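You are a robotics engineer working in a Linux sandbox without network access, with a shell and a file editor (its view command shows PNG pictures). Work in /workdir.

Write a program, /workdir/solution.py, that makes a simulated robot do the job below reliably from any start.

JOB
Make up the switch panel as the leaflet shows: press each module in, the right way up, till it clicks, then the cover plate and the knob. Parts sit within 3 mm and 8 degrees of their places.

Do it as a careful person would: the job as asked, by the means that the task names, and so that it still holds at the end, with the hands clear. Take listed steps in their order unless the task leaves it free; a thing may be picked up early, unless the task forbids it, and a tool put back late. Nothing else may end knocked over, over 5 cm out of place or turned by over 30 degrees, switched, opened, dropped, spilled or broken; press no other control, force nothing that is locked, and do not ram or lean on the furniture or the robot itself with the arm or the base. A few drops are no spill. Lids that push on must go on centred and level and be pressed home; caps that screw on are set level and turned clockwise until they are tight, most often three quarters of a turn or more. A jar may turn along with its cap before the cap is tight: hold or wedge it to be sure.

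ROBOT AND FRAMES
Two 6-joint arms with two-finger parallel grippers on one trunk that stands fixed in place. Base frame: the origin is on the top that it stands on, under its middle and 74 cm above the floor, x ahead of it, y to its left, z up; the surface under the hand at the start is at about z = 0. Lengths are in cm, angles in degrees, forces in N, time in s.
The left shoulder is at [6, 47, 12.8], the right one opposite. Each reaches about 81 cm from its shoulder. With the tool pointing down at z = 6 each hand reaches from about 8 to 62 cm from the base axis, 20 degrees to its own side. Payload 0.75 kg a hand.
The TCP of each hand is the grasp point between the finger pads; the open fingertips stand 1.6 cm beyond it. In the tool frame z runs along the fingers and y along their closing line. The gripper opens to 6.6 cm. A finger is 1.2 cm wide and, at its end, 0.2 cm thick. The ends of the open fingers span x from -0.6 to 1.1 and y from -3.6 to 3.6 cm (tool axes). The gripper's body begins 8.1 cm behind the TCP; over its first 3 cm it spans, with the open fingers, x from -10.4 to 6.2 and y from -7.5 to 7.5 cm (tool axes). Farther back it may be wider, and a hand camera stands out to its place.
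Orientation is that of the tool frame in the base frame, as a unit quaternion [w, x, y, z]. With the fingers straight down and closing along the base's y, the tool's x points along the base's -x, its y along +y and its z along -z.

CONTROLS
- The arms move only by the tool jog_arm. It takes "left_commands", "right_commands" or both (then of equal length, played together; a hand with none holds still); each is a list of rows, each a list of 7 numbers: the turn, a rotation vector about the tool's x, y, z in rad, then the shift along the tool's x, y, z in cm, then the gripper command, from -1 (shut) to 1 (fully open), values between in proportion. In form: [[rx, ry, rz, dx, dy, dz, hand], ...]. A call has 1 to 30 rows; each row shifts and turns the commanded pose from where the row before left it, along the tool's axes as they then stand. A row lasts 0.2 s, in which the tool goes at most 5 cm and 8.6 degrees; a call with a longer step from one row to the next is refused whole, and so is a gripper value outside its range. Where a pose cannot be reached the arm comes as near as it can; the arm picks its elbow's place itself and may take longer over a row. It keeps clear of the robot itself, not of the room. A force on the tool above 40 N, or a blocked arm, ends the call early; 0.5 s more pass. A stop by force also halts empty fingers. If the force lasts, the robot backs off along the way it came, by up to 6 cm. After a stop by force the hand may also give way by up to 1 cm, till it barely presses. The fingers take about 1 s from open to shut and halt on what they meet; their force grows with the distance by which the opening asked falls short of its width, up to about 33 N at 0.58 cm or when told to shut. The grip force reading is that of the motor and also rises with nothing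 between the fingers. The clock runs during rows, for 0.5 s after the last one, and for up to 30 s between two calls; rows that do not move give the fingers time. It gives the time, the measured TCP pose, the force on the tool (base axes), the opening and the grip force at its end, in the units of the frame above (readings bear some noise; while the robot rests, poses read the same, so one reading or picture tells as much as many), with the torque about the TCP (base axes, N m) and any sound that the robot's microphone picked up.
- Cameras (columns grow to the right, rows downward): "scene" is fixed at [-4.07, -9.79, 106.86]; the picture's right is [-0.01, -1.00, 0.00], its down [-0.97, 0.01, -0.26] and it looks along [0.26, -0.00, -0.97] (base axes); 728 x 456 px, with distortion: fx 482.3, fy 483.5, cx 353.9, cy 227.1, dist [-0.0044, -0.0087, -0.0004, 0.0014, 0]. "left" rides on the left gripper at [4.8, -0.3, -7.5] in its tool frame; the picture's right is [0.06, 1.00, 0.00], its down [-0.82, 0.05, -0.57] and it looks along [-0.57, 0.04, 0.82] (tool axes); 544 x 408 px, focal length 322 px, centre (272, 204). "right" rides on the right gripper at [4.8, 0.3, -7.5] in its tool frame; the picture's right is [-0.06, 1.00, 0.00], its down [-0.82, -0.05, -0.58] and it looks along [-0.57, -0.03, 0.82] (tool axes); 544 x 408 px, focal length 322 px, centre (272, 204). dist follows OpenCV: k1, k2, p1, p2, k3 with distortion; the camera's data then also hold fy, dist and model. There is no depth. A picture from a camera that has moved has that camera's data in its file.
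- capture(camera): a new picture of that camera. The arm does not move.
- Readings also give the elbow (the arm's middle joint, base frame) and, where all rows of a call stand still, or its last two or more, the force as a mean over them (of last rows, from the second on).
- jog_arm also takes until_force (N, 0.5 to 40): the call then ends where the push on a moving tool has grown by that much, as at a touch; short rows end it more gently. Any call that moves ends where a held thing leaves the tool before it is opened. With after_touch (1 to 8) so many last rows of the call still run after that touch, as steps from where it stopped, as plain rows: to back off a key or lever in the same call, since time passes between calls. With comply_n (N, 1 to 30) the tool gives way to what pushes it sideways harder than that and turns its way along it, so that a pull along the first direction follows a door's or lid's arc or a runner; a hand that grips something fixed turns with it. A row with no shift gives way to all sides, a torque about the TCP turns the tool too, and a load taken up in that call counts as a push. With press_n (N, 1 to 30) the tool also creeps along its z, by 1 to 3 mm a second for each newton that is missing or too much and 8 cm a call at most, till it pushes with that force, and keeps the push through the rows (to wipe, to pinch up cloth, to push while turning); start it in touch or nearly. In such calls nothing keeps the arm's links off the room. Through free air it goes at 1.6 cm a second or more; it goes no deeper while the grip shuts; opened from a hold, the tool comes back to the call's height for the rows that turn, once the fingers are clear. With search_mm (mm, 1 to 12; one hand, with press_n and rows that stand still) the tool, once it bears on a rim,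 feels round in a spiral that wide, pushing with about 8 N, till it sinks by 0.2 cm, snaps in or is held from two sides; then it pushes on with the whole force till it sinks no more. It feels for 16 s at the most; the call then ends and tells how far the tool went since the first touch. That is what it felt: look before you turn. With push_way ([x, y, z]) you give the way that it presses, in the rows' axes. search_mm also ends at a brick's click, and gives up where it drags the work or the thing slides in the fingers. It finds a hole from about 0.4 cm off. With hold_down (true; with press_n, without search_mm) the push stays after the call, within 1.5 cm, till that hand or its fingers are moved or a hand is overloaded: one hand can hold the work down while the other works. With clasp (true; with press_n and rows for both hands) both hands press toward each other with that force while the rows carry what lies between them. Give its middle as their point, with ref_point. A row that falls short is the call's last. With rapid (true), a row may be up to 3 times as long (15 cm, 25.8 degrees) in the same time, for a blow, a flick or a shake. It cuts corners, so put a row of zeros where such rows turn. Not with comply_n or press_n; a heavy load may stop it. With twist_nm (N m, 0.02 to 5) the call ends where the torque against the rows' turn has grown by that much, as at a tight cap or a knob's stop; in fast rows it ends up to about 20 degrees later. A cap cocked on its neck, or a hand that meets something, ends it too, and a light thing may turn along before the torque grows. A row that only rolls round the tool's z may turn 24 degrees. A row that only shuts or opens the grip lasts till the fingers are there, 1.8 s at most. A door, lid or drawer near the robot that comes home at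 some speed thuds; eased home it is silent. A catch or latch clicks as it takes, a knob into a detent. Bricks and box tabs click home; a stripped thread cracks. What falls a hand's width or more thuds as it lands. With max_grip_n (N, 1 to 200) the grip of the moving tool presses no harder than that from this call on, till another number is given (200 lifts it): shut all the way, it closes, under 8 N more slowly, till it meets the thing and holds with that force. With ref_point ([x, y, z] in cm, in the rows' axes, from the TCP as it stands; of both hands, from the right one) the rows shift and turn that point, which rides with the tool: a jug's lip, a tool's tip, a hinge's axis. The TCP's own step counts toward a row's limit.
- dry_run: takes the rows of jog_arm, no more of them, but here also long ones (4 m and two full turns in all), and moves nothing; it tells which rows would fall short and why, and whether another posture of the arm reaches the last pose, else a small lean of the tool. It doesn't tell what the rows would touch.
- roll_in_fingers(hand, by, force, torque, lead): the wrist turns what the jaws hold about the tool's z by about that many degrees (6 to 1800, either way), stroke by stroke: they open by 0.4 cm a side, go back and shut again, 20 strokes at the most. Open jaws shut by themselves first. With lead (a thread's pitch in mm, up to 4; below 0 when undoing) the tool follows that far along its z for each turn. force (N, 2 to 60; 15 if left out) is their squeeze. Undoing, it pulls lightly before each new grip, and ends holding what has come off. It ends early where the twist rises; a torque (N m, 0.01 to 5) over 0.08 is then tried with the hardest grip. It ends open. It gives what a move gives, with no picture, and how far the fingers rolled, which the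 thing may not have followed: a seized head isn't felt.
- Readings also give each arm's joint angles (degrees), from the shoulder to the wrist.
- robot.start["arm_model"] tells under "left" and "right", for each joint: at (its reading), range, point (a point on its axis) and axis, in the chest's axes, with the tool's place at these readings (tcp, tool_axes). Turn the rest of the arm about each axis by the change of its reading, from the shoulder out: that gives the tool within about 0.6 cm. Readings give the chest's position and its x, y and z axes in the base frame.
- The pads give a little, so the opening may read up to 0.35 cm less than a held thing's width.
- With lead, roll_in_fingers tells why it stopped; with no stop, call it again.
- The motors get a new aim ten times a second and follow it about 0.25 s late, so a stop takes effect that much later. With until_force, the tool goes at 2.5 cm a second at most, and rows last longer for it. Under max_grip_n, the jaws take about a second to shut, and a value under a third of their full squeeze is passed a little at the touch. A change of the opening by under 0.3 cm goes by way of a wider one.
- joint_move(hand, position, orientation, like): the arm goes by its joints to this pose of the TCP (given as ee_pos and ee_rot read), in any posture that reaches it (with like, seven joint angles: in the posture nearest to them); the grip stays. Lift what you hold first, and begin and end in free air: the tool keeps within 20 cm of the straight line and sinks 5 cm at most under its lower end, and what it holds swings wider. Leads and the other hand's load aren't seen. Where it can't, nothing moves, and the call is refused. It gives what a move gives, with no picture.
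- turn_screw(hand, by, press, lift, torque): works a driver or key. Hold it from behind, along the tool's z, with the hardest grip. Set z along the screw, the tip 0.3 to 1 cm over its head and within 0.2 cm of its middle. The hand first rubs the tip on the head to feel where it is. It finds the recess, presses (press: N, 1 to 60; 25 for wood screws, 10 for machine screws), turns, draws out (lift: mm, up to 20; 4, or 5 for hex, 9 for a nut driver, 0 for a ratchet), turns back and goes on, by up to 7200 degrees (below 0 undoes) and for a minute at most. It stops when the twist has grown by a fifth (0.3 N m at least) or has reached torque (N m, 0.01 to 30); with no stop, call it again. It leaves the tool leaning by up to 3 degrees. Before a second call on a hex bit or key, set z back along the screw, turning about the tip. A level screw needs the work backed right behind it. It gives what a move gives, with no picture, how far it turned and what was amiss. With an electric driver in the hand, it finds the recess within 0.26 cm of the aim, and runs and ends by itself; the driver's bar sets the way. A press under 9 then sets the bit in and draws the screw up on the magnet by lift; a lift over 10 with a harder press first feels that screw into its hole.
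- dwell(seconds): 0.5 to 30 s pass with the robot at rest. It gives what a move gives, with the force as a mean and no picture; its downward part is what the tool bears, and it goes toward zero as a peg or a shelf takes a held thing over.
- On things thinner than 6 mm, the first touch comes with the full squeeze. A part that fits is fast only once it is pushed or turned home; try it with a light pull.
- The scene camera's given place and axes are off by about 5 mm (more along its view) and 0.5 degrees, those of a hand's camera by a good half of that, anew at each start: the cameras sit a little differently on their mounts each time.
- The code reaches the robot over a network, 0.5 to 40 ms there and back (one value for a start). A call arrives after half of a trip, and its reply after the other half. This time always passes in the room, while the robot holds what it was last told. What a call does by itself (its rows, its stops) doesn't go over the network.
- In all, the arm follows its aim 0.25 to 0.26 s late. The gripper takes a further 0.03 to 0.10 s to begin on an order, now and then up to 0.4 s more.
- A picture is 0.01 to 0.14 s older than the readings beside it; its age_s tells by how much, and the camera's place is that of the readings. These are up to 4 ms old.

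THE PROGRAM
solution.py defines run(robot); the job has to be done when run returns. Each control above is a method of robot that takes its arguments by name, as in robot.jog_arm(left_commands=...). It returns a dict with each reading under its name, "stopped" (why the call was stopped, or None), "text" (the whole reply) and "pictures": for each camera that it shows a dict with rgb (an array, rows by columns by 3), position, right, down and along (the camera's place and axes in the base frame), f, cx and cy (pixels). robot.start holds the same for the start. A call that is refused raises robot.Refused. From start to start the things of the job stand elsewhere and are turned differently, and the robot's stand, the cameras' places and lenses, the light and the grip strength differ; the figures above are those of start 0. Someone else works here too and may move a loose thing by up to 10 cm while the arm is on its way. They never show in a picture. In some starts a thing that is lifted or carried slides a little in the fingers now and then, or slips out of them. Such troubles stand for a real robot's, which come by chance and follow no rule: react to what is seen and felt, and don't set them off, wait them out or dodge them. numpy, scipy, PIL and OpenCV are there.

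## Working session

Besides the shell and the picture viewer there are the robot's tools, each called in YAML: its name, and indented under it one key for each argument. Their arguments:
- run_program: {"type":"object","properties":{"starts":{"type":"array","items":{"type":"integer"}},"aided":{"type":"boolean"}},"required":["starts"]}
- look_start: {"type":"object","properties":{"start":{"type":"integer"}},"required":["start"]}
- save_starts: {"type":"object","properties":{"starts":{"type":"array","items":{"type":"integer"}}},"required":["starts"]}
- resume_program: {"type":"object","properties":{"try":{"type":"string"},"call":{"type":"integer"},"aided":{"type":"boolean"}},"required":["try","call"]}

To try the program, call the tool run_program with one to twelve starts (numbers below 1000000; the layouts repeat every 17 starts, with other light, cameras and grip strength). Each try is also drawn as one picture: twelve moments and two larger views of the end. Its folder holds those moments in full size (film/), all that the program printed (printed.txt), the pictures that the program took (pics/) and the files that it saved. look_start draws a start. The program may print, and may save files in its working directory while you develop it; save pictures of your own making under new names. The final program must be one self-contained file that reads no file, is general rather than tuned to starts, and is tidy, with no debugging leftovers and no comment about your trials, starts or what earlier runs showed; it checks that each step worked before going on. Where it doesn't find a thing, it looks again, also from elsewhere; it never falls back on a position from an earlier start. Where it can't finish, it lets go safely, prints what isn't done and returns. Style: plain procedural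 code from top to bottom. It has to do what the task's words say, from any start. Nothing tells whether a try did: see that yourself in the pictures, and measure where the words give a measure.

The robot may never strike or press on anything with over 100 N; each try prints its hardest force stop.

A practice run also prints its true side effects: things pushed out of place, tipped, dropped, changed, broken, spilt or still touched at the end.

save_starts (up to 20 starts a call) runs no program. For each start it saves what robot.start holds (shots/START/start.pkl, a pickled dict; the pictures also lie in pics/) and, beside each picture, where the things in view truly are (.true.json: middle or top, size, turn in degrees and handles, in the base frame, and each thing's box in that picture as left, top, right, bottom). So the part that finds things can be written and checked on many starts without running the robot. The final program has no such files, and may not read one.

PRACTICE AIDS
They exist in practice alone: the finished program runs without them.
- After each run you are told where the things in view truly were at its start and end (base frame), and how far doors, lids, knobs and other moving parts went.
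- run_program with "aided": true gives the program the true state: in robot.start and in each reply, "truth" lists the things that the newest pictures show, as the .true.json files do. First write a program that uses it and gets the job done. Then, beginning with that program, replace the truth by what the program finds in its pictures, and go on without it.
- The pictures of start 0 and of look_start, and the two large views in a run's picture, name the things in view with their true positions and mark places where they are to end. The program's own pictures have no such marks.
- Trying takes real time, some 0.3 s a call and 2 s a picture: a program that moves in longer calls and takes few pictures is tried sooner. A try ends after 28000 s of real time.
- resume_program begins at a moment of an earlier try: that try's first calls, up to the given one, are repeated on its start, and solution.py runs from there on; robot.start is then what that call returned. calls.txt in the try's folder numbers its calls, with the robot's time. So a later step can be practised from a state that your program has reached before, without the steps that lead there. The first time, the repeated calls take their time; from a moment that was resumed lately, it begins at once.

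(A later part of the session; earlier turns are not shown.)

View /workdir/v/a.png

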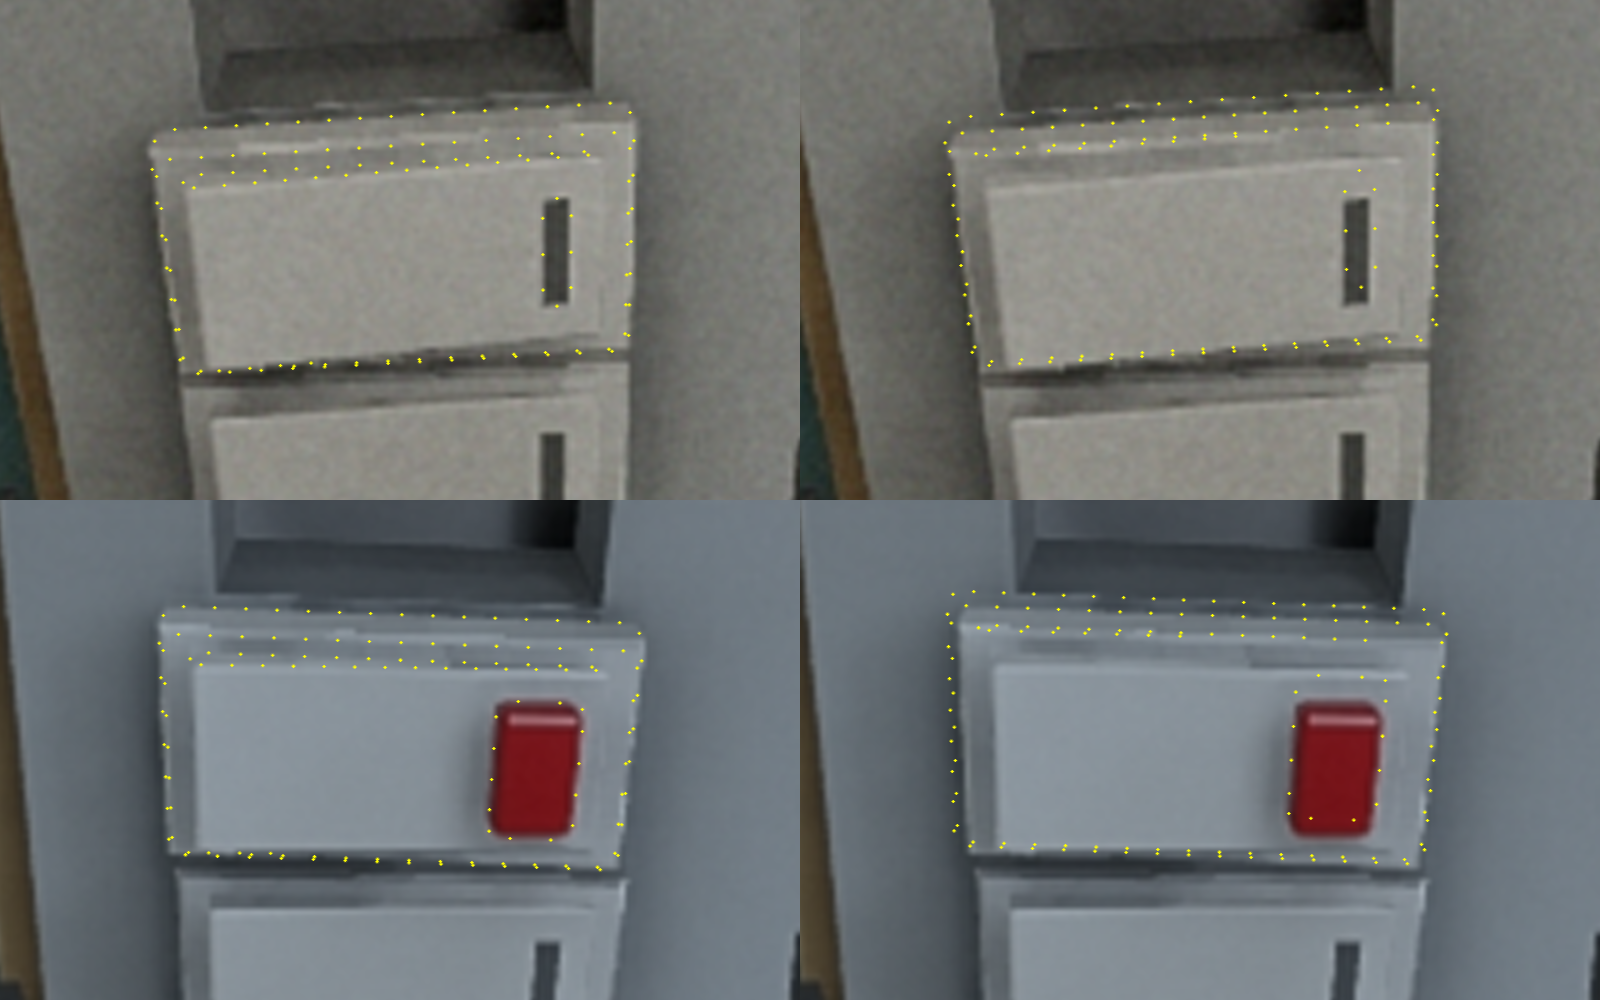

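```bash
cd /workdir && wc -l src/*.py && cat src/a_base.py src/b_parts.py
```

```text
   65 src/a_base.py
   97 src/b_parts.py
  447 src/c_vision.py
  215 src/d_arm.py
  158 src/e_room.py
  232 src/f_look.py
  163 src/g_plan.py
  429 src/h_job.py
 1806 total
"""Make up the switch panel: press in the thirteen modules, then the cover plate and the knob.

Lengths are in cm and angles in degrees. A pose is a 4 x 4 matrix. The frame of a part has its origin
under the part's middle, y toward the top of the leaflet and z out of its face.
"""
import itertools
import re

import cv2
import numpy as np
from scipy.optimize import least_squares
from scipy.spatial import ConvexHull
from scipy.spatial.transform import Rotation

# ---------------------------------------------------------------- poses


def pose(turn=(0, 0, 0), shift=(0, 0, 0)):
    """Pose from a rotation vector in degrees and a shift."""
    result = np.eye(4)
    result[:3, :3] = cv2.Rodrigues(np.radians(np.asarray(turn, float)))[0]
    result[:3, 3] = shift
    return result


def moved(x=0.0, y=0.0, z=0.0):
    return pose(shift=(x, y, z))


def turned(x=0.0, y=0.0, z=0.0):
    return pose(turn=(x, y, z))


def inverse(a):
    result = np.eye(4)
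    result[:3, :3] = a[:3, :3].T
    result[:3, 3] = -a[:3, :3].T @ a[:3, 3]
    return result


def carry(a, points):
    return np.asarray(points, float) @ a[:3, :3].T + a[:3, 3]


def six(a):
    """Rotation vector in degrees and shift of a pose."""
    return np.r_[Rotation.from_matrix(a[:3, :3]).as_rotvec(degrees=True), a[:3, 3]]


def gap(a, b):
    """Turn and shift from b to a along the outer axes."""
    return np.r_[six(a @ inverse(b))[:3], a[:3, 3] - b[:3, 3]]


def heading(a):
    return np.degrees(np.arctan2(a[1, 0], a[0, 0]))


def norm(vector):
    return float(np.linalg.norm(vector))


def without(items, item):
    return [other for other in items if other is not item]


# ---------------------------------------------------------------- the parts, as lists of convex solids

PITCH = 2.25
ROW_Y = 3.65
FRAME_TOP = 5.15
FRAME_HALF = (10.08, 7.475)
BODY_HEIGHT = 2.2
FACE_HEIGHT = 3.05
LEAFLET_ROWS = (("plain", "plain", "plain", "plain", "red", "blank", "regulator"),
                ("charger", "amber", "red", "socket", "red", "socket"))
COVER_BARS = ((10.37, 1.32, 0, 0), (10.37, 0.895, 0, 6.875), (10.37, 0.895, 0, -6.875), (0.645, 7.77, 9.725, 0),
              (0.645, 7.77, -9.725, 0))
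WIDE = ("socket", "regulator")
SHADE = {"white": 1.0, "grey": 0.7, "knob": 0.55, "ribs": 0.48, "rim": 0.75, "amber": 0.6, "red": 0.4, "slot": 0.4,
         "dark": 0.3, "black": 0.3, "mark": 0.25, None: 0.5, "white top": 1.04, "black top": 0.34}
TINT = {"white": (1, 1, 1), "knob": (0.72, 0.72, 0.72), "rim": (0.9, 0.9, 0.9), "amber": (0.95, 0.62, 0.22),
        "red": (0.8, 0.25, 0.27), "black": (0.36, 0.36, 0.36), "mark": (0.28, 0.28, 0.28)}


def slab(half_x, half_y, z, x=0.0, y=0.0, slope=0.0):
    corners = np.array([(-1, -1), (1, -1), (1, 1), (-1, 1)]) * (half_x, half_y) + (x, y)
    return np.c_[corners, z + slope * corners[:, 1]]


def disc(radius, z, x=0.0, y=0.0, count=16):
    angles = np.arange(count) * 2 * np.pi / count
    return np.c_[x + radius * np.cos(angles), y + radius * np.sin(angles), np.full(count, z)]


def half_width(kind):
    return PITCH * (1 if kind in WIDE else 0.5)


def module_solids(kind):
    half, top = half_width(kind), FACE_HEIGHT
    body = np.vstack([slab(half - 0.325, 1.6, 0), slab(half - 0.125, 1.8, 0.25), slab(half - 0.125, 1.8, BODY_HEIGHT)])
    plate = np.vstack([slab(half - 0.09, 2.18, BODY_HEIGHT), slab(half - 0.025, 2.245, BODY_HEIGHT + 0.07),
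                       slab(half - 0.025, 2.245, top - 0.07), slab(half - 0.09, 2.18, top)])
    solids = [(body, "dark"), (plate, "black" if kind == "charger" else "white")]
    if kind in ("plain", "red"):
        solids.append((np.vstack([slab(0.89, 1.93, top), slab(0.88, 1.93, top + 0.245, slope=0.081)]), "white"))
    if kind == "plain":
        solids.append((slab(0.52, 0.135, top + 0.26, y=-1.52, slope=0.081), "mark"))
    if kind == "red":
        solids.append((np.vstack([slab(0.595, 0.39, top + z, y=-1.305) for z in (0.15, 0.495)]), "red"))
    if kind == "amber":
        solids.append((np.vstack([slab(0.69, 1.27, top), slab(0.64, 1.22, top + 0.4)]), "amber"))
    if kind == "charger":
        for y, half_x, half_y in ((0.97, 0.73, 0.3), (-0.55, 0.48, 0.19)):
            solids += [(slab(half_x, half_y, top, y=y), "rim"), (slab(half_x - 0.12, half_y - 0.11, top, y=y), "mark")]
    if kind == "socket":
        for x, y, radius in ((0, 1.25, 0.42), (-1.07, -0.62, 0.3), (1.07, -0.62, 0.3), (-0.89, -1.37, 0.24),
                             (0.89, -1.37, 0.24)):
            solids.append((disc(radius, top, x, y), "mark"))
    if kind == "regulator":
        for step, angle in enumerate(np.radians([200, 145, 90, 35, -20])):
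            solids.append((disc(0.07 + 0.033 * step, top, 1.8 * np.cos(angle), 1.8 * np.sin(angle), 8), "mark"))
        solids.append((np.vstack([disc(0.3, top), disc(0.3, top + 1.1)]), "knob"))
    return solids


def creased(solids):
    """A part's solids with the tops of plate and rocker set off, as they show from near."""
    result = []
    for points, paint in solids:
        result.append((points, paint))
        if paint in ("white", "black"):
            result.append((points[-4:] * (1.01, 1.01, 1), paint + " top"))
    return result


def leaflet_slots():
    """Kind and place on the frame's top of each module, in the leaflet's order."""
    slots = []
    for row, y in zip(LEAFLET_ROWS, (ROW_Y, -ROW_Y)):
        x = -4 * PITCH
        for kind in row:
            slots.append({"kind": kind, "x": x + half_width(kind), "y": y})
            x += 2 * half_width(kind)
    return slots


def seat(slot):
    """Pose on the frame of a module that is home in its slot."""
    return moved(slot["x"], slot["y"], -BODY_HEIGHT)


SOLIDS = {kind: module_solids(kind) for row in LEAFLET_ROWS for kind in row}
SOLIDS["knob"] = [(np.vstack([disc(1.17, 0, count=20), disc(1.17, 1.45, count=20)]), "ribs"), (disc(1.125, 1.6, count=20), "knob")]
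SOLIDS["cover"] = [(slab(half_x, half_y, 0.8, x, y), "white") for half_x, half_y, x, y in COVER_BARS]
SOLIDS["frame"] = [(slab(*FRAME_HALF, 0), "grey")] + [
    (slab(half_width(slot["kind"]) - 0.063, 1.868, 0, slot["x"], slot["y"]), "slot") for slot in leaflet_slots()]

BODIES = {kind: [np.vstack([points for points, _ in solids])] for kind, solids in SOLIDS.items()}
BODIES["cover"] = [np.vstack([top, top * (1, 1, 0)]) for top, _ in SOLIDS["cover"]]
FACES = {kind: solids[1:] if solids[0][1] == "dark" else solids for kind, solids in SOLIDS.items()}
```

```bash
cd /workdir && cat src/c_vision.py
```

```text
# ---------------------------------------------------------------- pictures


def given_place(picture):
    left, _, right = np.linalg.svd(np.stack([picture["right"], picture["down"], picture["along"]], 1))
    place = moved(*picture["position"])
    place[:3, :3] = left @ right
    return place


def pixels(view, points):
    """Where points given in the camera's frame show in its picture."""
    depth = np.maximum(points[..., 2], 0.3)
    x, y = points[..., 0] / depth, points[..., 1] / depth
    if "dist" in view:
        k1, k2, p1, p2, k3 = view["dist"]
        r = np.minimum(x * x + y * y, 2.0)
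        gain = 1 + r * (k1 + r * (k2 + r * k3))
        x, y = x * gain + 2 * p1 * x * y + p2 * (r + 2 * x * x), y * gain + p1 * (r + 2 * y * y) + 2 * p2 * x * y
    return np.stack([view["f"] * x + view["cx"] - 0.5, view.get("fy", view["f"]) * y + view["cy"] - 0.5], -1)


def world_pixels(view, points):
    return pixels(view, carry(inverse(view["place"]), points))


def sample(image, at):
    return cv2.remap(image, at[..., 0].astype(np.float32), at[..., 1].astype(np.float32), cv2.INTER_LINEAR)


def fill_hull(image, at, value):
    hull = cv2.convexHull(np.clip(at, -4000, 4000).astype(np.float32))
    cv2.fillConvexPoly(image, np.round(hull * 8).astype(np.int32), value, cv2.LINE_8, 3)


def soft_step(value, width):
    return 0.5 + 0.5 * np.tanh(value / (2 * width))


def make_view(picture, place):
    """A picture with its camera's place and, for each pixel, its likeness to table, light, dark and warm."""
    view = {key: picture[key] for key in ("f", "fy", "cx", "cy", "dist") if key in picture}
    rgb = np.asarray(picture["rgb"], np.float32)
    smooth = cv2.GaussianBlur(rgb, (0, 0), 0.9) + 4
    teal = np.log((smooth[..., 1] + smooth[..., 2]) / (2 * smooth[..., 0]))
    light = np.log(smooth[..., 1])
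    lit = smooth[..., 1] > 45
    table = lit & (abs(teal - np.percentile(teal[lit], 95)) < 0.1)
    teal -= np.median(teal[table])
    light -= np.median(light[table])
    is_table, is_warm, is_light = soft_step(teal + 0.14, 0.025), soft_step(-teal - 0.55, 0.05), soft_step(light + 0.12, 0.07)
    neutral = (1 - is_table) * (1 - is_warm)
    view.update(place=place, rgb=rgb, free=np.ones(rgb.shape[:2], np.float32),
                smooth=cv2.GaussianBlur(rgb, (0, 0), 0.7),
                classes=np.dstack([is_table, neutral * is_light, neutral * (1 - is_light), is_warm]).astype(np.float32))
    return view


def masked(view, hulls, margin):
    """The view with the given convex bodies of the world struck off its map of usable pixels."""
    free = np.ones_like(view["free"])
    for points in hulls:
        local = carry(inverse(view["place"]), points)
        ahead, behind = local[local[:, 2] > 2, None], local[None, local[:, 2] <= 2]
        cuts = ahead + (behind - ahead) * (ahead[..., 2:] - 2) / (ahead[..., 2:] - behind[..., 2:])
        if len(ahead):
            fill_hull(free, pixels(view, np.vstack([ahead[:, 0], cuts.reshape(-1, 3)])), 0)
    return dict(view, free=cv2.erode(free, np.ones((2 * margin + 1, 2 * margin + 1))) * view["free"])


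def unmasked(view):
    return dict(view, free=np.ones_like(view["free"]))


def layers(solids, local):
    """Solids from the farthest to the nearest, for a part posed in the camera's frame."""
    above = inverse(local)[2, 3] > max(points[:, 2].max() for points, _ in solids[:2])
    return solids if above else solids[::-1]


def inside(polygon, at):
    sides = np.roll(polygon, -1, 0) - polygon
    offsets = at[:, None] - polygon[None]
    return (sides[:, 0] * offsets[..., 1] - sides[:, 1] * offsets[..., 0] >= 0).all(1)


def outline(view, solids, local):
    """Points on a part's visible outlines and their normals in the picture, which point to the lighter side.

    Also tells for each point how much an edge counts that gets darker that way instead, and the points' spacing.
    """
    drawn = []
    for points, paint in layers(solids, local):
        at = pixels(view, carry(local, points))
        order = cv2.convexHull(at.astype(np.float32), returnPoints=False).ravel()
        drawn.append((points[order], at[order], paint))
    corners, owners = np.vstack([d[0] for d in drawn]), np.repeat(range(len(drawn)), [len(d[0]) for d in drawn])
    sides = np.vstack([np.roll(d[0], -1, 0) - d[0] for d in drawn])
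    spans = np.vstack([np.roll(d[1], -1, 0) - d[1] for d in drawn])
    lengths = np.linalg.norm(spans, axis=1)
    spacing = np.clip(lengths.sum() / 150, 2, 6)
    counts = np.clip(lengths / spacing, 1, 60).astype(int) * (lengths >= 1)
    side = np.repeat(range(len(counts)), counts)
    shares = (np.arange(len(side)) - np.repeat(np.cumsum(counts) - counts, counts) + 0.5) / counts[side]
    points, owners = corners[side] + shares[:, None] * sides[side], owners[side]
    normals = spans[side, ::-1] * (1, -1) / lengths[side, None]
    in_camera = carry(local, points)
    at = pixels(view, in_camera)
    shades = np.array([SHADE[paint] for _, _, paint in drawn] + [SHADE[None]])
    within, beyond = np.full(len(at), -1), np.full(len(at), -1)
    for index, (_, polygon, _) in enumerate(drawn):
        if len(polygon) > 2:
            within[inside(polygon, at - 0.3 * normals)] = index
            beyond[inside(polygon, at + 0.6 * normals)] = index
    step = shades[beyond] - shades[owners]
    keep = (within <= owners) & (step != 0) & (in_camera[:, 2] > 1)
    if len(at):
        keep &= sample(view["free"], at[None])[0] > 0.99
    doubt = np.where(abs(step) < 0.09, 1, np.where(beyond >= 0, 0, 0.5))
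    return points[keep], normals[keep] * np.sign(step[keep, None]), doubt[keep], spacing


def nearest_edges(view, at, normals, doubt, reach):
    """Offset along each normal to the best edge nearby, and whether there is one."""
    steps = np.arange(-reach - 1.5, reach + 1.6, 0.5)
    across = np.stack([-normals[:, 1], normals[:, 0]], 1)
    line = at[:, None] + steps[None, :, None] * normals[:, None]
    profile = sum(sample(view["smooth"], line + side * across[:, None]) for side in (-1.5, 0, 1.5)) / 3
    rise = np.linalg.norm(profile[:, 2:] ** 2 - profile[:, :-2] ** 2, axis=2)
    change = np.log((profile[:, 2:] + 20) / (profile[:, :-2] + 20))
    contrast = np.sqrt(np.mean(change ** 2, 2))
    trust = np.where(change.sum(2) > 0, 1, doubt[:, None])
    steps = steps[1:-1]
    peaks = (rise[:, 1:-1] >= rise[:, :-2]) & (rise[:, 1:-1] >= rise[:, 2:])
    merit = peaks * np.sqrt(np.minimum(contrast, 0.25) * trust)[:, 1:-1] * np.exp(-0.5 * (steps[1:-1] / reach) ** 2)
    rows, best = np.arange(len(at)), merit.argmax(1) + 1
    before, peak, after = rise[rows, best - 1], rise[rows, best], rise[rows, best + 1]
    offsets = steps[best] + 0.25 * np.clip((before - after) / np.minimum(before - 2 * peak + after, -1e-6), -1, 1)
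    return offsets, (merit.max(1) > 0) & (contrast[rows, best] > 0.028)


def best_shift(view, solids, starts, reach):
    """Of the given poses, each slid about in the picture by up to reach pixels, the one that lies best on edges."""
    smooth = cv2.GaussianBlur(np.log(view["smooth"][..., :2].mean(2) + 20), (0, 0), 1.6)
    slope = np.dstack([cv2.Sobel(smooth, cv2.CV_32F, 1, 0), cv2.Sobel(smooth, cv2.CV_32F, 0, 1)]) / 8
    slope *= (view["free"] / (np.linalg.norm(slope, axis=2) + 0.015))[..., None]
    half = reach // 2
    slope = np.pad(slope[::2, ::2], ((half + 1, half + 1), (half + 1, half + 1), (0, 0)))
    best_score, best = -np.inf, starts[0]
    for start in starts:
        local = inverse(view["place"]) @ start
        points, normals, doubt, _ = outline(unmasked(view), solids, local)
        score = np.zeros((2 * half + 1, 2 * half + 1))
        for (u, v), normal, weight in zip(np.round(pixels(view, carry(local, points)) / 2).astype(int) + 1, normals, doubt):
            rise = slope[v:v + 2 * half + 1, u:u + 2 * half + 1] @ normal
            score += np.maximum(rise, -weight * rise)
        score /= np.sqrt(len(points) + 1)
        if score.max() > best_score:
            v, u = np.unravel_index(score.argmax(), score.shape)
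            turn = np.degrees(np.array([(half - v) * 1.86, (u - half) * 1.8, 0]) / view["f"])
            best_score, best = score.max(), view["place"] @ pose(turn) @ local
    return best


def fit_edges(view, solids, expected, pivot, slack, start=None, reaches=(8, 6, 4, 3, 2)):
    """Pose of a part that lays its outlines on the picture's edges.

    The part may turn and shift from its expected pose by about slack, along the axes of the pose pivot.
    Also tells the share of outline that found an edge, and its support, which grows with the outline's length too.
    """
    to_camera, on_pivot = inverse(view["place"]) @ pivot, inverse(pivot) @ expected
    values = np.zeros(6) if start is None else six(inverse(pivot) @ start @ inverse(on_pivot))
    prior = np.diag(1 / np.asarray(slack, float) ** 2)

    def local(v):
        return to_camera @ pose(v[:3], v[3:]) @ on_pivot

    for reach in reaches:
        points, normals, doubt, spacing = outline(view, solids, local(values))
        if len(points) < 12:
            return {"place": expected, "share": 0.0, "support": 0.0}
        at = pixels(view, carry(local(values), points))
        offsets, found = nearest_edges(view, at, normals, doubt, reach)
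        targets = at + offsets[:, None] * normals
        slopes = np.stack([((pixels(view, carry(local(values + step), points)) - at) * normals).sum(1) * 1e3
                           for step in np.eye(6) * 1e-3], 1)
        for _ in range(4):
            miss = ((targets - pixels(view, carry(local(values), points))) * normals).sum(1)
            weights = found / (1 + (miss / (0.25 * reach)) ** 2) / (0.5 * reach) ** 2
            values = values + np.linalg.solve(slopes.T @ (slopes * weights[:, None]) + prior,
                                              slopes.T @ (weights * miss) - prior @ values)
    share = float(np.mean(found & (abs(miss) < 1.2)))
    length = len(points) * spacing * norm(local(values)[:3, 3]) / view["f"]
    return {"place": view["place"] @ local(values), "share": share, "support": length * (share - 0.35)}


def best_of(fits, measure="support"):
    return max(fits, key=lambda fit: fit[measure])


def close_up(view, centre, scale, size):
    """A made-up camera at the view's place that looks straight at a point, with the map of its pixels."""
    eye = view["place"][:3, 3]
    along = (centre - eye) / norm(centre - eye)
    right = np.cross(view["place"][:3, 1], along)
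    right /= norm(right)
    place = moved(*eye)
    place[:3, :3] = np.stack([right, np.cross(along, right), along], 1)
    camera = {"place": place, "f": scale * norm(centre - eye), "cx": size / 2, "cy": size / 2}
    u, v = np.meshgrid(*2 * [(np.arange(size) + 0.5 - size / 2) / camera["f"]])
    return camera, world_pixels(view, carry(place, 50 * np.dstack([u, v, np.ones_like(u)])))


def paint_part(camera, solids, place, image, colours):
    local = inverse(camera["place"]) @ place
    for points, paint in layers(solids, local):
        fill_hull(image, pixels(camera, carry(local, points)), colours[paint])
    return image


# ---------------------------------------------------------------- finding the loose parts

MATCH = {"white": (-1, 1, -0.2, 0.8), "dark": (-0.5, -0.3, 0.8, -0.8), "black": (-0.8, 0.4, 0.9, -0.8),
         "knob": (-0.6, 1, 0.5, -1), "ribs": (-0.5, 0.4, 0.8, -1)}
HALO = (0, -1, -0.35, -0.3)
FAMILY = {"blank": ("blank", "plain", "red", "amber"), "socket": WIDE, "charger": ("charger",), "knob": ("knob",)}
SIDES = {shape: (turned(y=87), turned(y=-87), turned(x=77), turned(x=-77)) for shape in FAMILY} | {"knob": (turned(y=90),)}


def shape_of(kind):
    return next((shape for shape, kinds in FAMILY.items() if kind in kinds), kind)


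def middle(kind):
    return np.array([0, 0, {"knob": 0.8, "cover": 0.4}.get(kind, 1.7)])


def resting(kind, attitude, x, y, floor=0.0):
    """Pose of a part in this attitude that rests on the floor with its middle over x, y."""
    place = attitude @ moved(*-middle(kind))
    lowest = min(carry(place, points)[:, 2].min() for points, _ in SOLIDS[kind][:2])
    return moved(x, y, floor - lowest) @ place


def upright(place):
    return place[2, 2] > 0.9


def attitudes(shape, lying):
    """The turns in which a shape looks different, as it stands or else as it lies on a side or on its face."""
    span = {"knob": 1, "socket": 90}.get(shape, 180)
    if not lying:
        return [turned(z=yaw) for yaw in range(0, span, 10)]
    over = [turned(z=yaw) @ turned(x=180) for yaw in range(0, span, 10) if shape != "knob"]
    sides = SIDES[shape][::4 if shape == "socket" else 2]
    return over + [turned(z=yaw) @ side for side in sides for yaw in range(0, 180 if shape == "knob" else 360, 10)]


def match_shape(view, spot, shape, turns):
    """The pose of a shape, resting near a spot in one of the given turns, that explains most of the picture."""
    scale, size, slide = 6, 84, 13
    camera, lookup = close_up(view, spot + (0, 0, 1.7), scale, size)
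    seen = sample(view["free"], lookup)
    classes = sample(view["classes"], lookup) * seen[..., None]
    best = None
    for turn in turns:
        place = resting(shape, turn, *spot)
        weights = paint_part(camera, SOLIDS[shape][:2], place, np.zeros((size, size, 4), np.float32), MATCH)
        body = (weights[..., 0] < 0).astype(np.uint8)
        weights[cv2.dilate(body, np.ones((7, 7))) > cv2.dilate(body, np.ones((3, 3)))] = HALO
        inner = np.s_[slide:-slide, slide:-slide]
        scores = cv2.matchTemplate(classes, weights[inner], cv2.TM_CCORR)
        if best is None or scores.max() > best[0]:
            v, u = np.unravel_index(scores.argmax(), scores.shape)
            ideal = weights[inner].max(2)
            shown = float((ideal * seen[v:v + len(ideal), u:u + len(ideal)]).sum())
            best = (float(scores.max()), place, u - slide, v - slide, shown, shown / float(ideal.sum()))
    score, place, u, v, shown, share = best
    centre, eye = carry(place, middle(shape)), camera["place"][:3, 3]
    ray = centre - eye + camera["place"][:3, :3] @ (u / scale, v / scale, 0)
    shift = eye + ray * (centre[2] - eye[2]) / ray[2] - centre
    return {"kind": shape, "place": moved(*shift) @ place, "score": score / scale ** 2,
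            "match": score / max(shown, 1.0), "shown": share}


def read_face(view, shape, place):
    """Kind of module and way up that best explain the marks on a face, and how clearly they do.

    Glare can make black look white, so from near only the marks tell the charger from the other narrow modules.
    """
    scale, size = 16, 112
    centre = carry(place, (0, 0, FACE_HEIGHT))
    camera, lookup = close_up(view, centre, scale, size)
    pixel = scale * norm(centre - view["place"][:3, 3]) / view["f"]
    blur = np.hypot(1.0, 0.9 * pixel)
    seen = np.log(cv2.GaussianBlur(sample(view["rgb"], lookup), (0, 0), 1.0) + 8)
    border = 0.2 + 0.8 * pixel / scale
    face = np.zeros((size, size), np.float32)
    fill_hull(face, world_pixels(camera, carry(place, slab(half_width(shape) - border, 2.25 - border, FACE_HEIGHT + 0.1))), 1)
    v, u = np.nonzero(face * sample(view["free"], lookup) > 0.99)
    if len(u) < 60 or camera["place"][:3, 2] @ place[:3, 2] > -0.3:
        return shape, place, 0.0
    u0, v0 = (u - size / 2) / size, (v - size / 2) / size
    trend = np.linalg.qr(np.stack([np.ones(len(u)), u0, v0, u0 * u0, u0 * v0, v0 * v0], 1))[0]

    def detail(values):
        level = values.mean(1, keepdims=True)
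        colour = values - level
        return np.c_[level - trend @ (trend.T @ level), colour - colour.mean(0)].ravel()

    seen = detail(seen[v, u])
    costs = []
    kinds = FAMILY["blank"] + FAMILY["charger"] if shape != "socket" and pixel < 0.1 * scale else FAMILY[shape]
    for kind, yaw in itertools.product(kinds, (0, 90, 180, 270)):
        if yaw in (90, 270) and kind not in WIDE or yaw == 180 and kind in ("blank", "amber"):
            continue
        drawn = np.full((size, size, 3), TINT[SOLIDS[kind][1][1]], np.float32)
        paint_part(camera, SOLIDS[kind][1:], place @ turned(z=yaw), drawn, TINT)
        drawn = detail(np.log(cv2.GaussianBlur(drawn, (0, 0), blur) + 0.04)[v, u])
        gain = np.clip(drawn @ seen / (drawn @ drawn + 1e-9), 0.35, 1.3)
        costs.append((float(np.sum((seen - gain * drawn) ** 2)), kind, yaw))
    costs.sort()
    return costs[0][1], place @ turned(z=costs[0][2]), (costs[1][0] / costs[0][0] - 1) * (len(u) > 0.85 * face.sum())


def place_of(part):
    return carry(part["place"], middle(part["kind"]))


def refine_part(view, table, part):
    """Fit a roughly placed part to the picture's edges and read which kind it is.

    Its blur tells how little the picture is to be trusted: the size of a pixel there, or more if the face isn't clear.
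    """
    pixel = norm(place_of(part) - view["place"][:3, 3]) / view["f"]
    reaches = [max(2, reach * min(1, 0.045 / pixel)) for reach in (8, 5, 3, 2)]
    tilt, clear = 0.4 if upright(part["place"]) else 6, 1.0
    for again in (False, True):
        if again and part["kind"] != "knob":
            part["kind"], part["place"], clear = read_face(view, shape_of(part["kind"]), part["place"])
        part.update(fit_edges(table, SOLIDS[part["kind"]], part["place"], moved(*place_of(part)),
                              (tilt, tilt, 10, 0.5, 0.5, 0.15), reaches=reaches))
    part["blur"] = pixel * (1 if part["shown"] > 0.97 and clear > 0.05 else 3) * (1 if upright(part["place"]) else 1.5)
    part["merit"] = part["score"] * part["share"] ** 2 * (1 if upright(part["place"]) else 0.8)
    return part


def examine(view, table, spot, upset):
    """The part near a spot, or None. After an upset it may also lie on a side or on its face."""
    found = []
    for lying in (False, True):
        rough = [match_shape(table, spot, shape, attitudes(shape, lying)) for shape in FAMILY]
        rough = [part for part in rough if part["match"] > 0.3 and part["shown"] > (0.9 if lying else 0.45)]
        found += [refine_part(view, table, part) for part in rough if part["score"] > 0.65 * best_of(rough, "score")["score"]]
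        best = best_of(found, "merit") if found else None
        if not upset or best and (best["shown"] < 0.8 or best["share"] > 0.85 and best["match"] > 0.6):
            break
    return best if best and best["share"] > 0.6 else None


def track(view, part, reach):
    """A known part with its pose fitted to a new picture, or None if it doesn't show near there."""
    kind, centre = part["kind"], moved(*place_of(part))
    tilt = 0.3 if part["place"][2, 2] > 0.999 else 4
    starts = [centre @ pose((0, 0, yaw), (0, 0, z)) @ inverse(centre) @ part["place"]
              for yaw in (-4, -2, 0, 2, 4) for z in ((-1.6, 0, 1.6) if kind == "cover" else (0,))]
    solids = SOLIDS[kind] if kind == "cover" else creased(SOLIDS[kind])
    fit = fit_edges(view, solids, best_shift(view, solids, starts, reach), centre,
                    (tilt, tilt, 0.01 if kind == "knob" and tilt < 1 else 3, 0.3, 0.3, 0.2))
    trace("track", kind, fit["share"], gap(fit["place"], part["place"]))
    return dict(part, **fit) if fit["share"] > 0.52 else None


def table_grid(step, z):
    x, y = np.meshgrid(np.arange(-10, 64, step), np.arange(-64, 64, step))
    return np.dstack([x, y, np.full(x.shape, z)])


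def find_parts(view, table, upset):
    """All loose parts that a picture shows; table is the same view with all but the bare table masked."""
    grid = table_grid(0.25, 2.2)
    local = carry(inverse(view["place"]), grid)
    classes = sample(view["classes"] * table["free"][..., None], pixels(view, local))
    classes *= ((local[..., 2] > 1) & (np.linalg.norm(local, axis=2) < (170 if "dist" in view else 40)))[..., None]
    heap, around = cv2.GaussianBlur(classes @ (0, 1, 0.7, 1), (0, 0), 4), cv2.blur(classes, (41, 41))
    peaks = (heap == cv2.dilate(heap, np.ones((17, 17)))) & (heap > 0.16) & (around[..., 0] > 0.35 * around.sum(2))
    parts = [examine(view, table, spot * (1, 1, 0), upset) for spot in grid[peaks]]
    kept = []
    for part in sorted(filter(None, parts), key=lambda p: -p["merit"]):
        if all(norm(place_of(part) - place_of(other)) > 2.2 for other in kept):
            kept.append(part)
    return kept


# ---------------------------------------------------------------- finding the frame, the cover plate and the leaflet


def match_plate(view, z, weigh, yaws):
    """Score and pose on a level plane where a plate's template matches best."""
    step = 0.4
    grid = table_grid(step, z)
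    classes = sample(view["classes"] * view["free"][..., None], world_pixels(view, grid))
    x, y = np.meshgrid(*2 * [np.arange(-38, 39) * step])
    best = (-np.inf, None)
    for yaw in yaws:
        local = carry(turned(z=-yaw), np.dstack([x, y, 0 * x]))
        weights = weigh(abs(local[..., 0]), abs(local[..., 1])).astype(np.float32)
        scores = cv2.matchTemplate(classes, weights, cv2.TM_CCORR) / weights.max(2).sum()
        if scores.max() > best[0]:
            row, column = np.unravel_index(scores.argmax(), scores.shape)
            best = (float(scores.max()), moved(*grid[row + 38, column + 38]) @ turned(z=yaw))
    return best


def frame_weights(x, y):
    top = (x < FRAME_HALF[0]) & (y < FRAME_HALF[1])
    slots = (x < 9) & (abs(y - ROW_Y) < 1.9)
    around = ~top & (x < FRAME_HALF[0] + 2) & (y < FRAME_HALF[1] + 2)
    return (np.multiply.outer(top & ~slots, (-1, 1, 0, -1)) + np.multiply.outer(slots, (-1.5, 0.3, 0.6, -1))
            + np.multiply.outer(around, (0.5, -1, -0.3, 1)))


def cover_weights(x, y):
    whole = (x < 10.4) & (y < 7.8)
    windows = (x < 9.05) & (abs(y - ROW_Y) < 2.3)
    around = ~whole & (x < 11.6) & (y < 9)
    return np.multiply.outer(whole & ~windows, (-1, 1, -1, -1)) + np.multiply.outer(windows | around, (0.5, -1, 0, 0.5))


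def find_leaflet(view, frame):
    """Pose of the middle of the leaflet's front foot."""
    face = [(x, 0.364 * z, z) for x in np.arange(-20.25, 21, 1.5) for z in (0.8, 3)]
    face += [(x, 0.364 * z, z) for x in (-20.2, 20.2) for z in np.arange(1, 12.0)]
    around = [(x, -1.0, 0) for x in np.arange(-20.25, 21, 1.5)]
    around += [(x, 0.364 * z, z) for x in (-21.8, 21.8) for z in np.arange(1, 8.0)]
    offsets = np.stack(np.meshgrid(np.arange(-16, 16, 0.6), np.arange(-25, 25, 0.6), [0.0]), -1).reshape(-1, 1, 3)
    offsets = offsets + (frame[0, 3] + 24, frame[1, 3], 0)
    light = (view["classes"][..., 1] - view["classes"][..., 0]) * view["free"]
    best = (-np.inf, None)
    for yaw in range(-120, -59, 2):
        values = sample(light, world_pixels(view, offsets + carry(turned(z=yaw), face + around)))
        scores = (values[:, :len(face)].mean(1) - values[:, len(face):].mean(1)) / 2
        if scores.max() > best[0]:
            best = (float(scores.max()), moved(*offsets[scores.argmax(), 0]) @ turned(z=yaw))
    return best[1]
```

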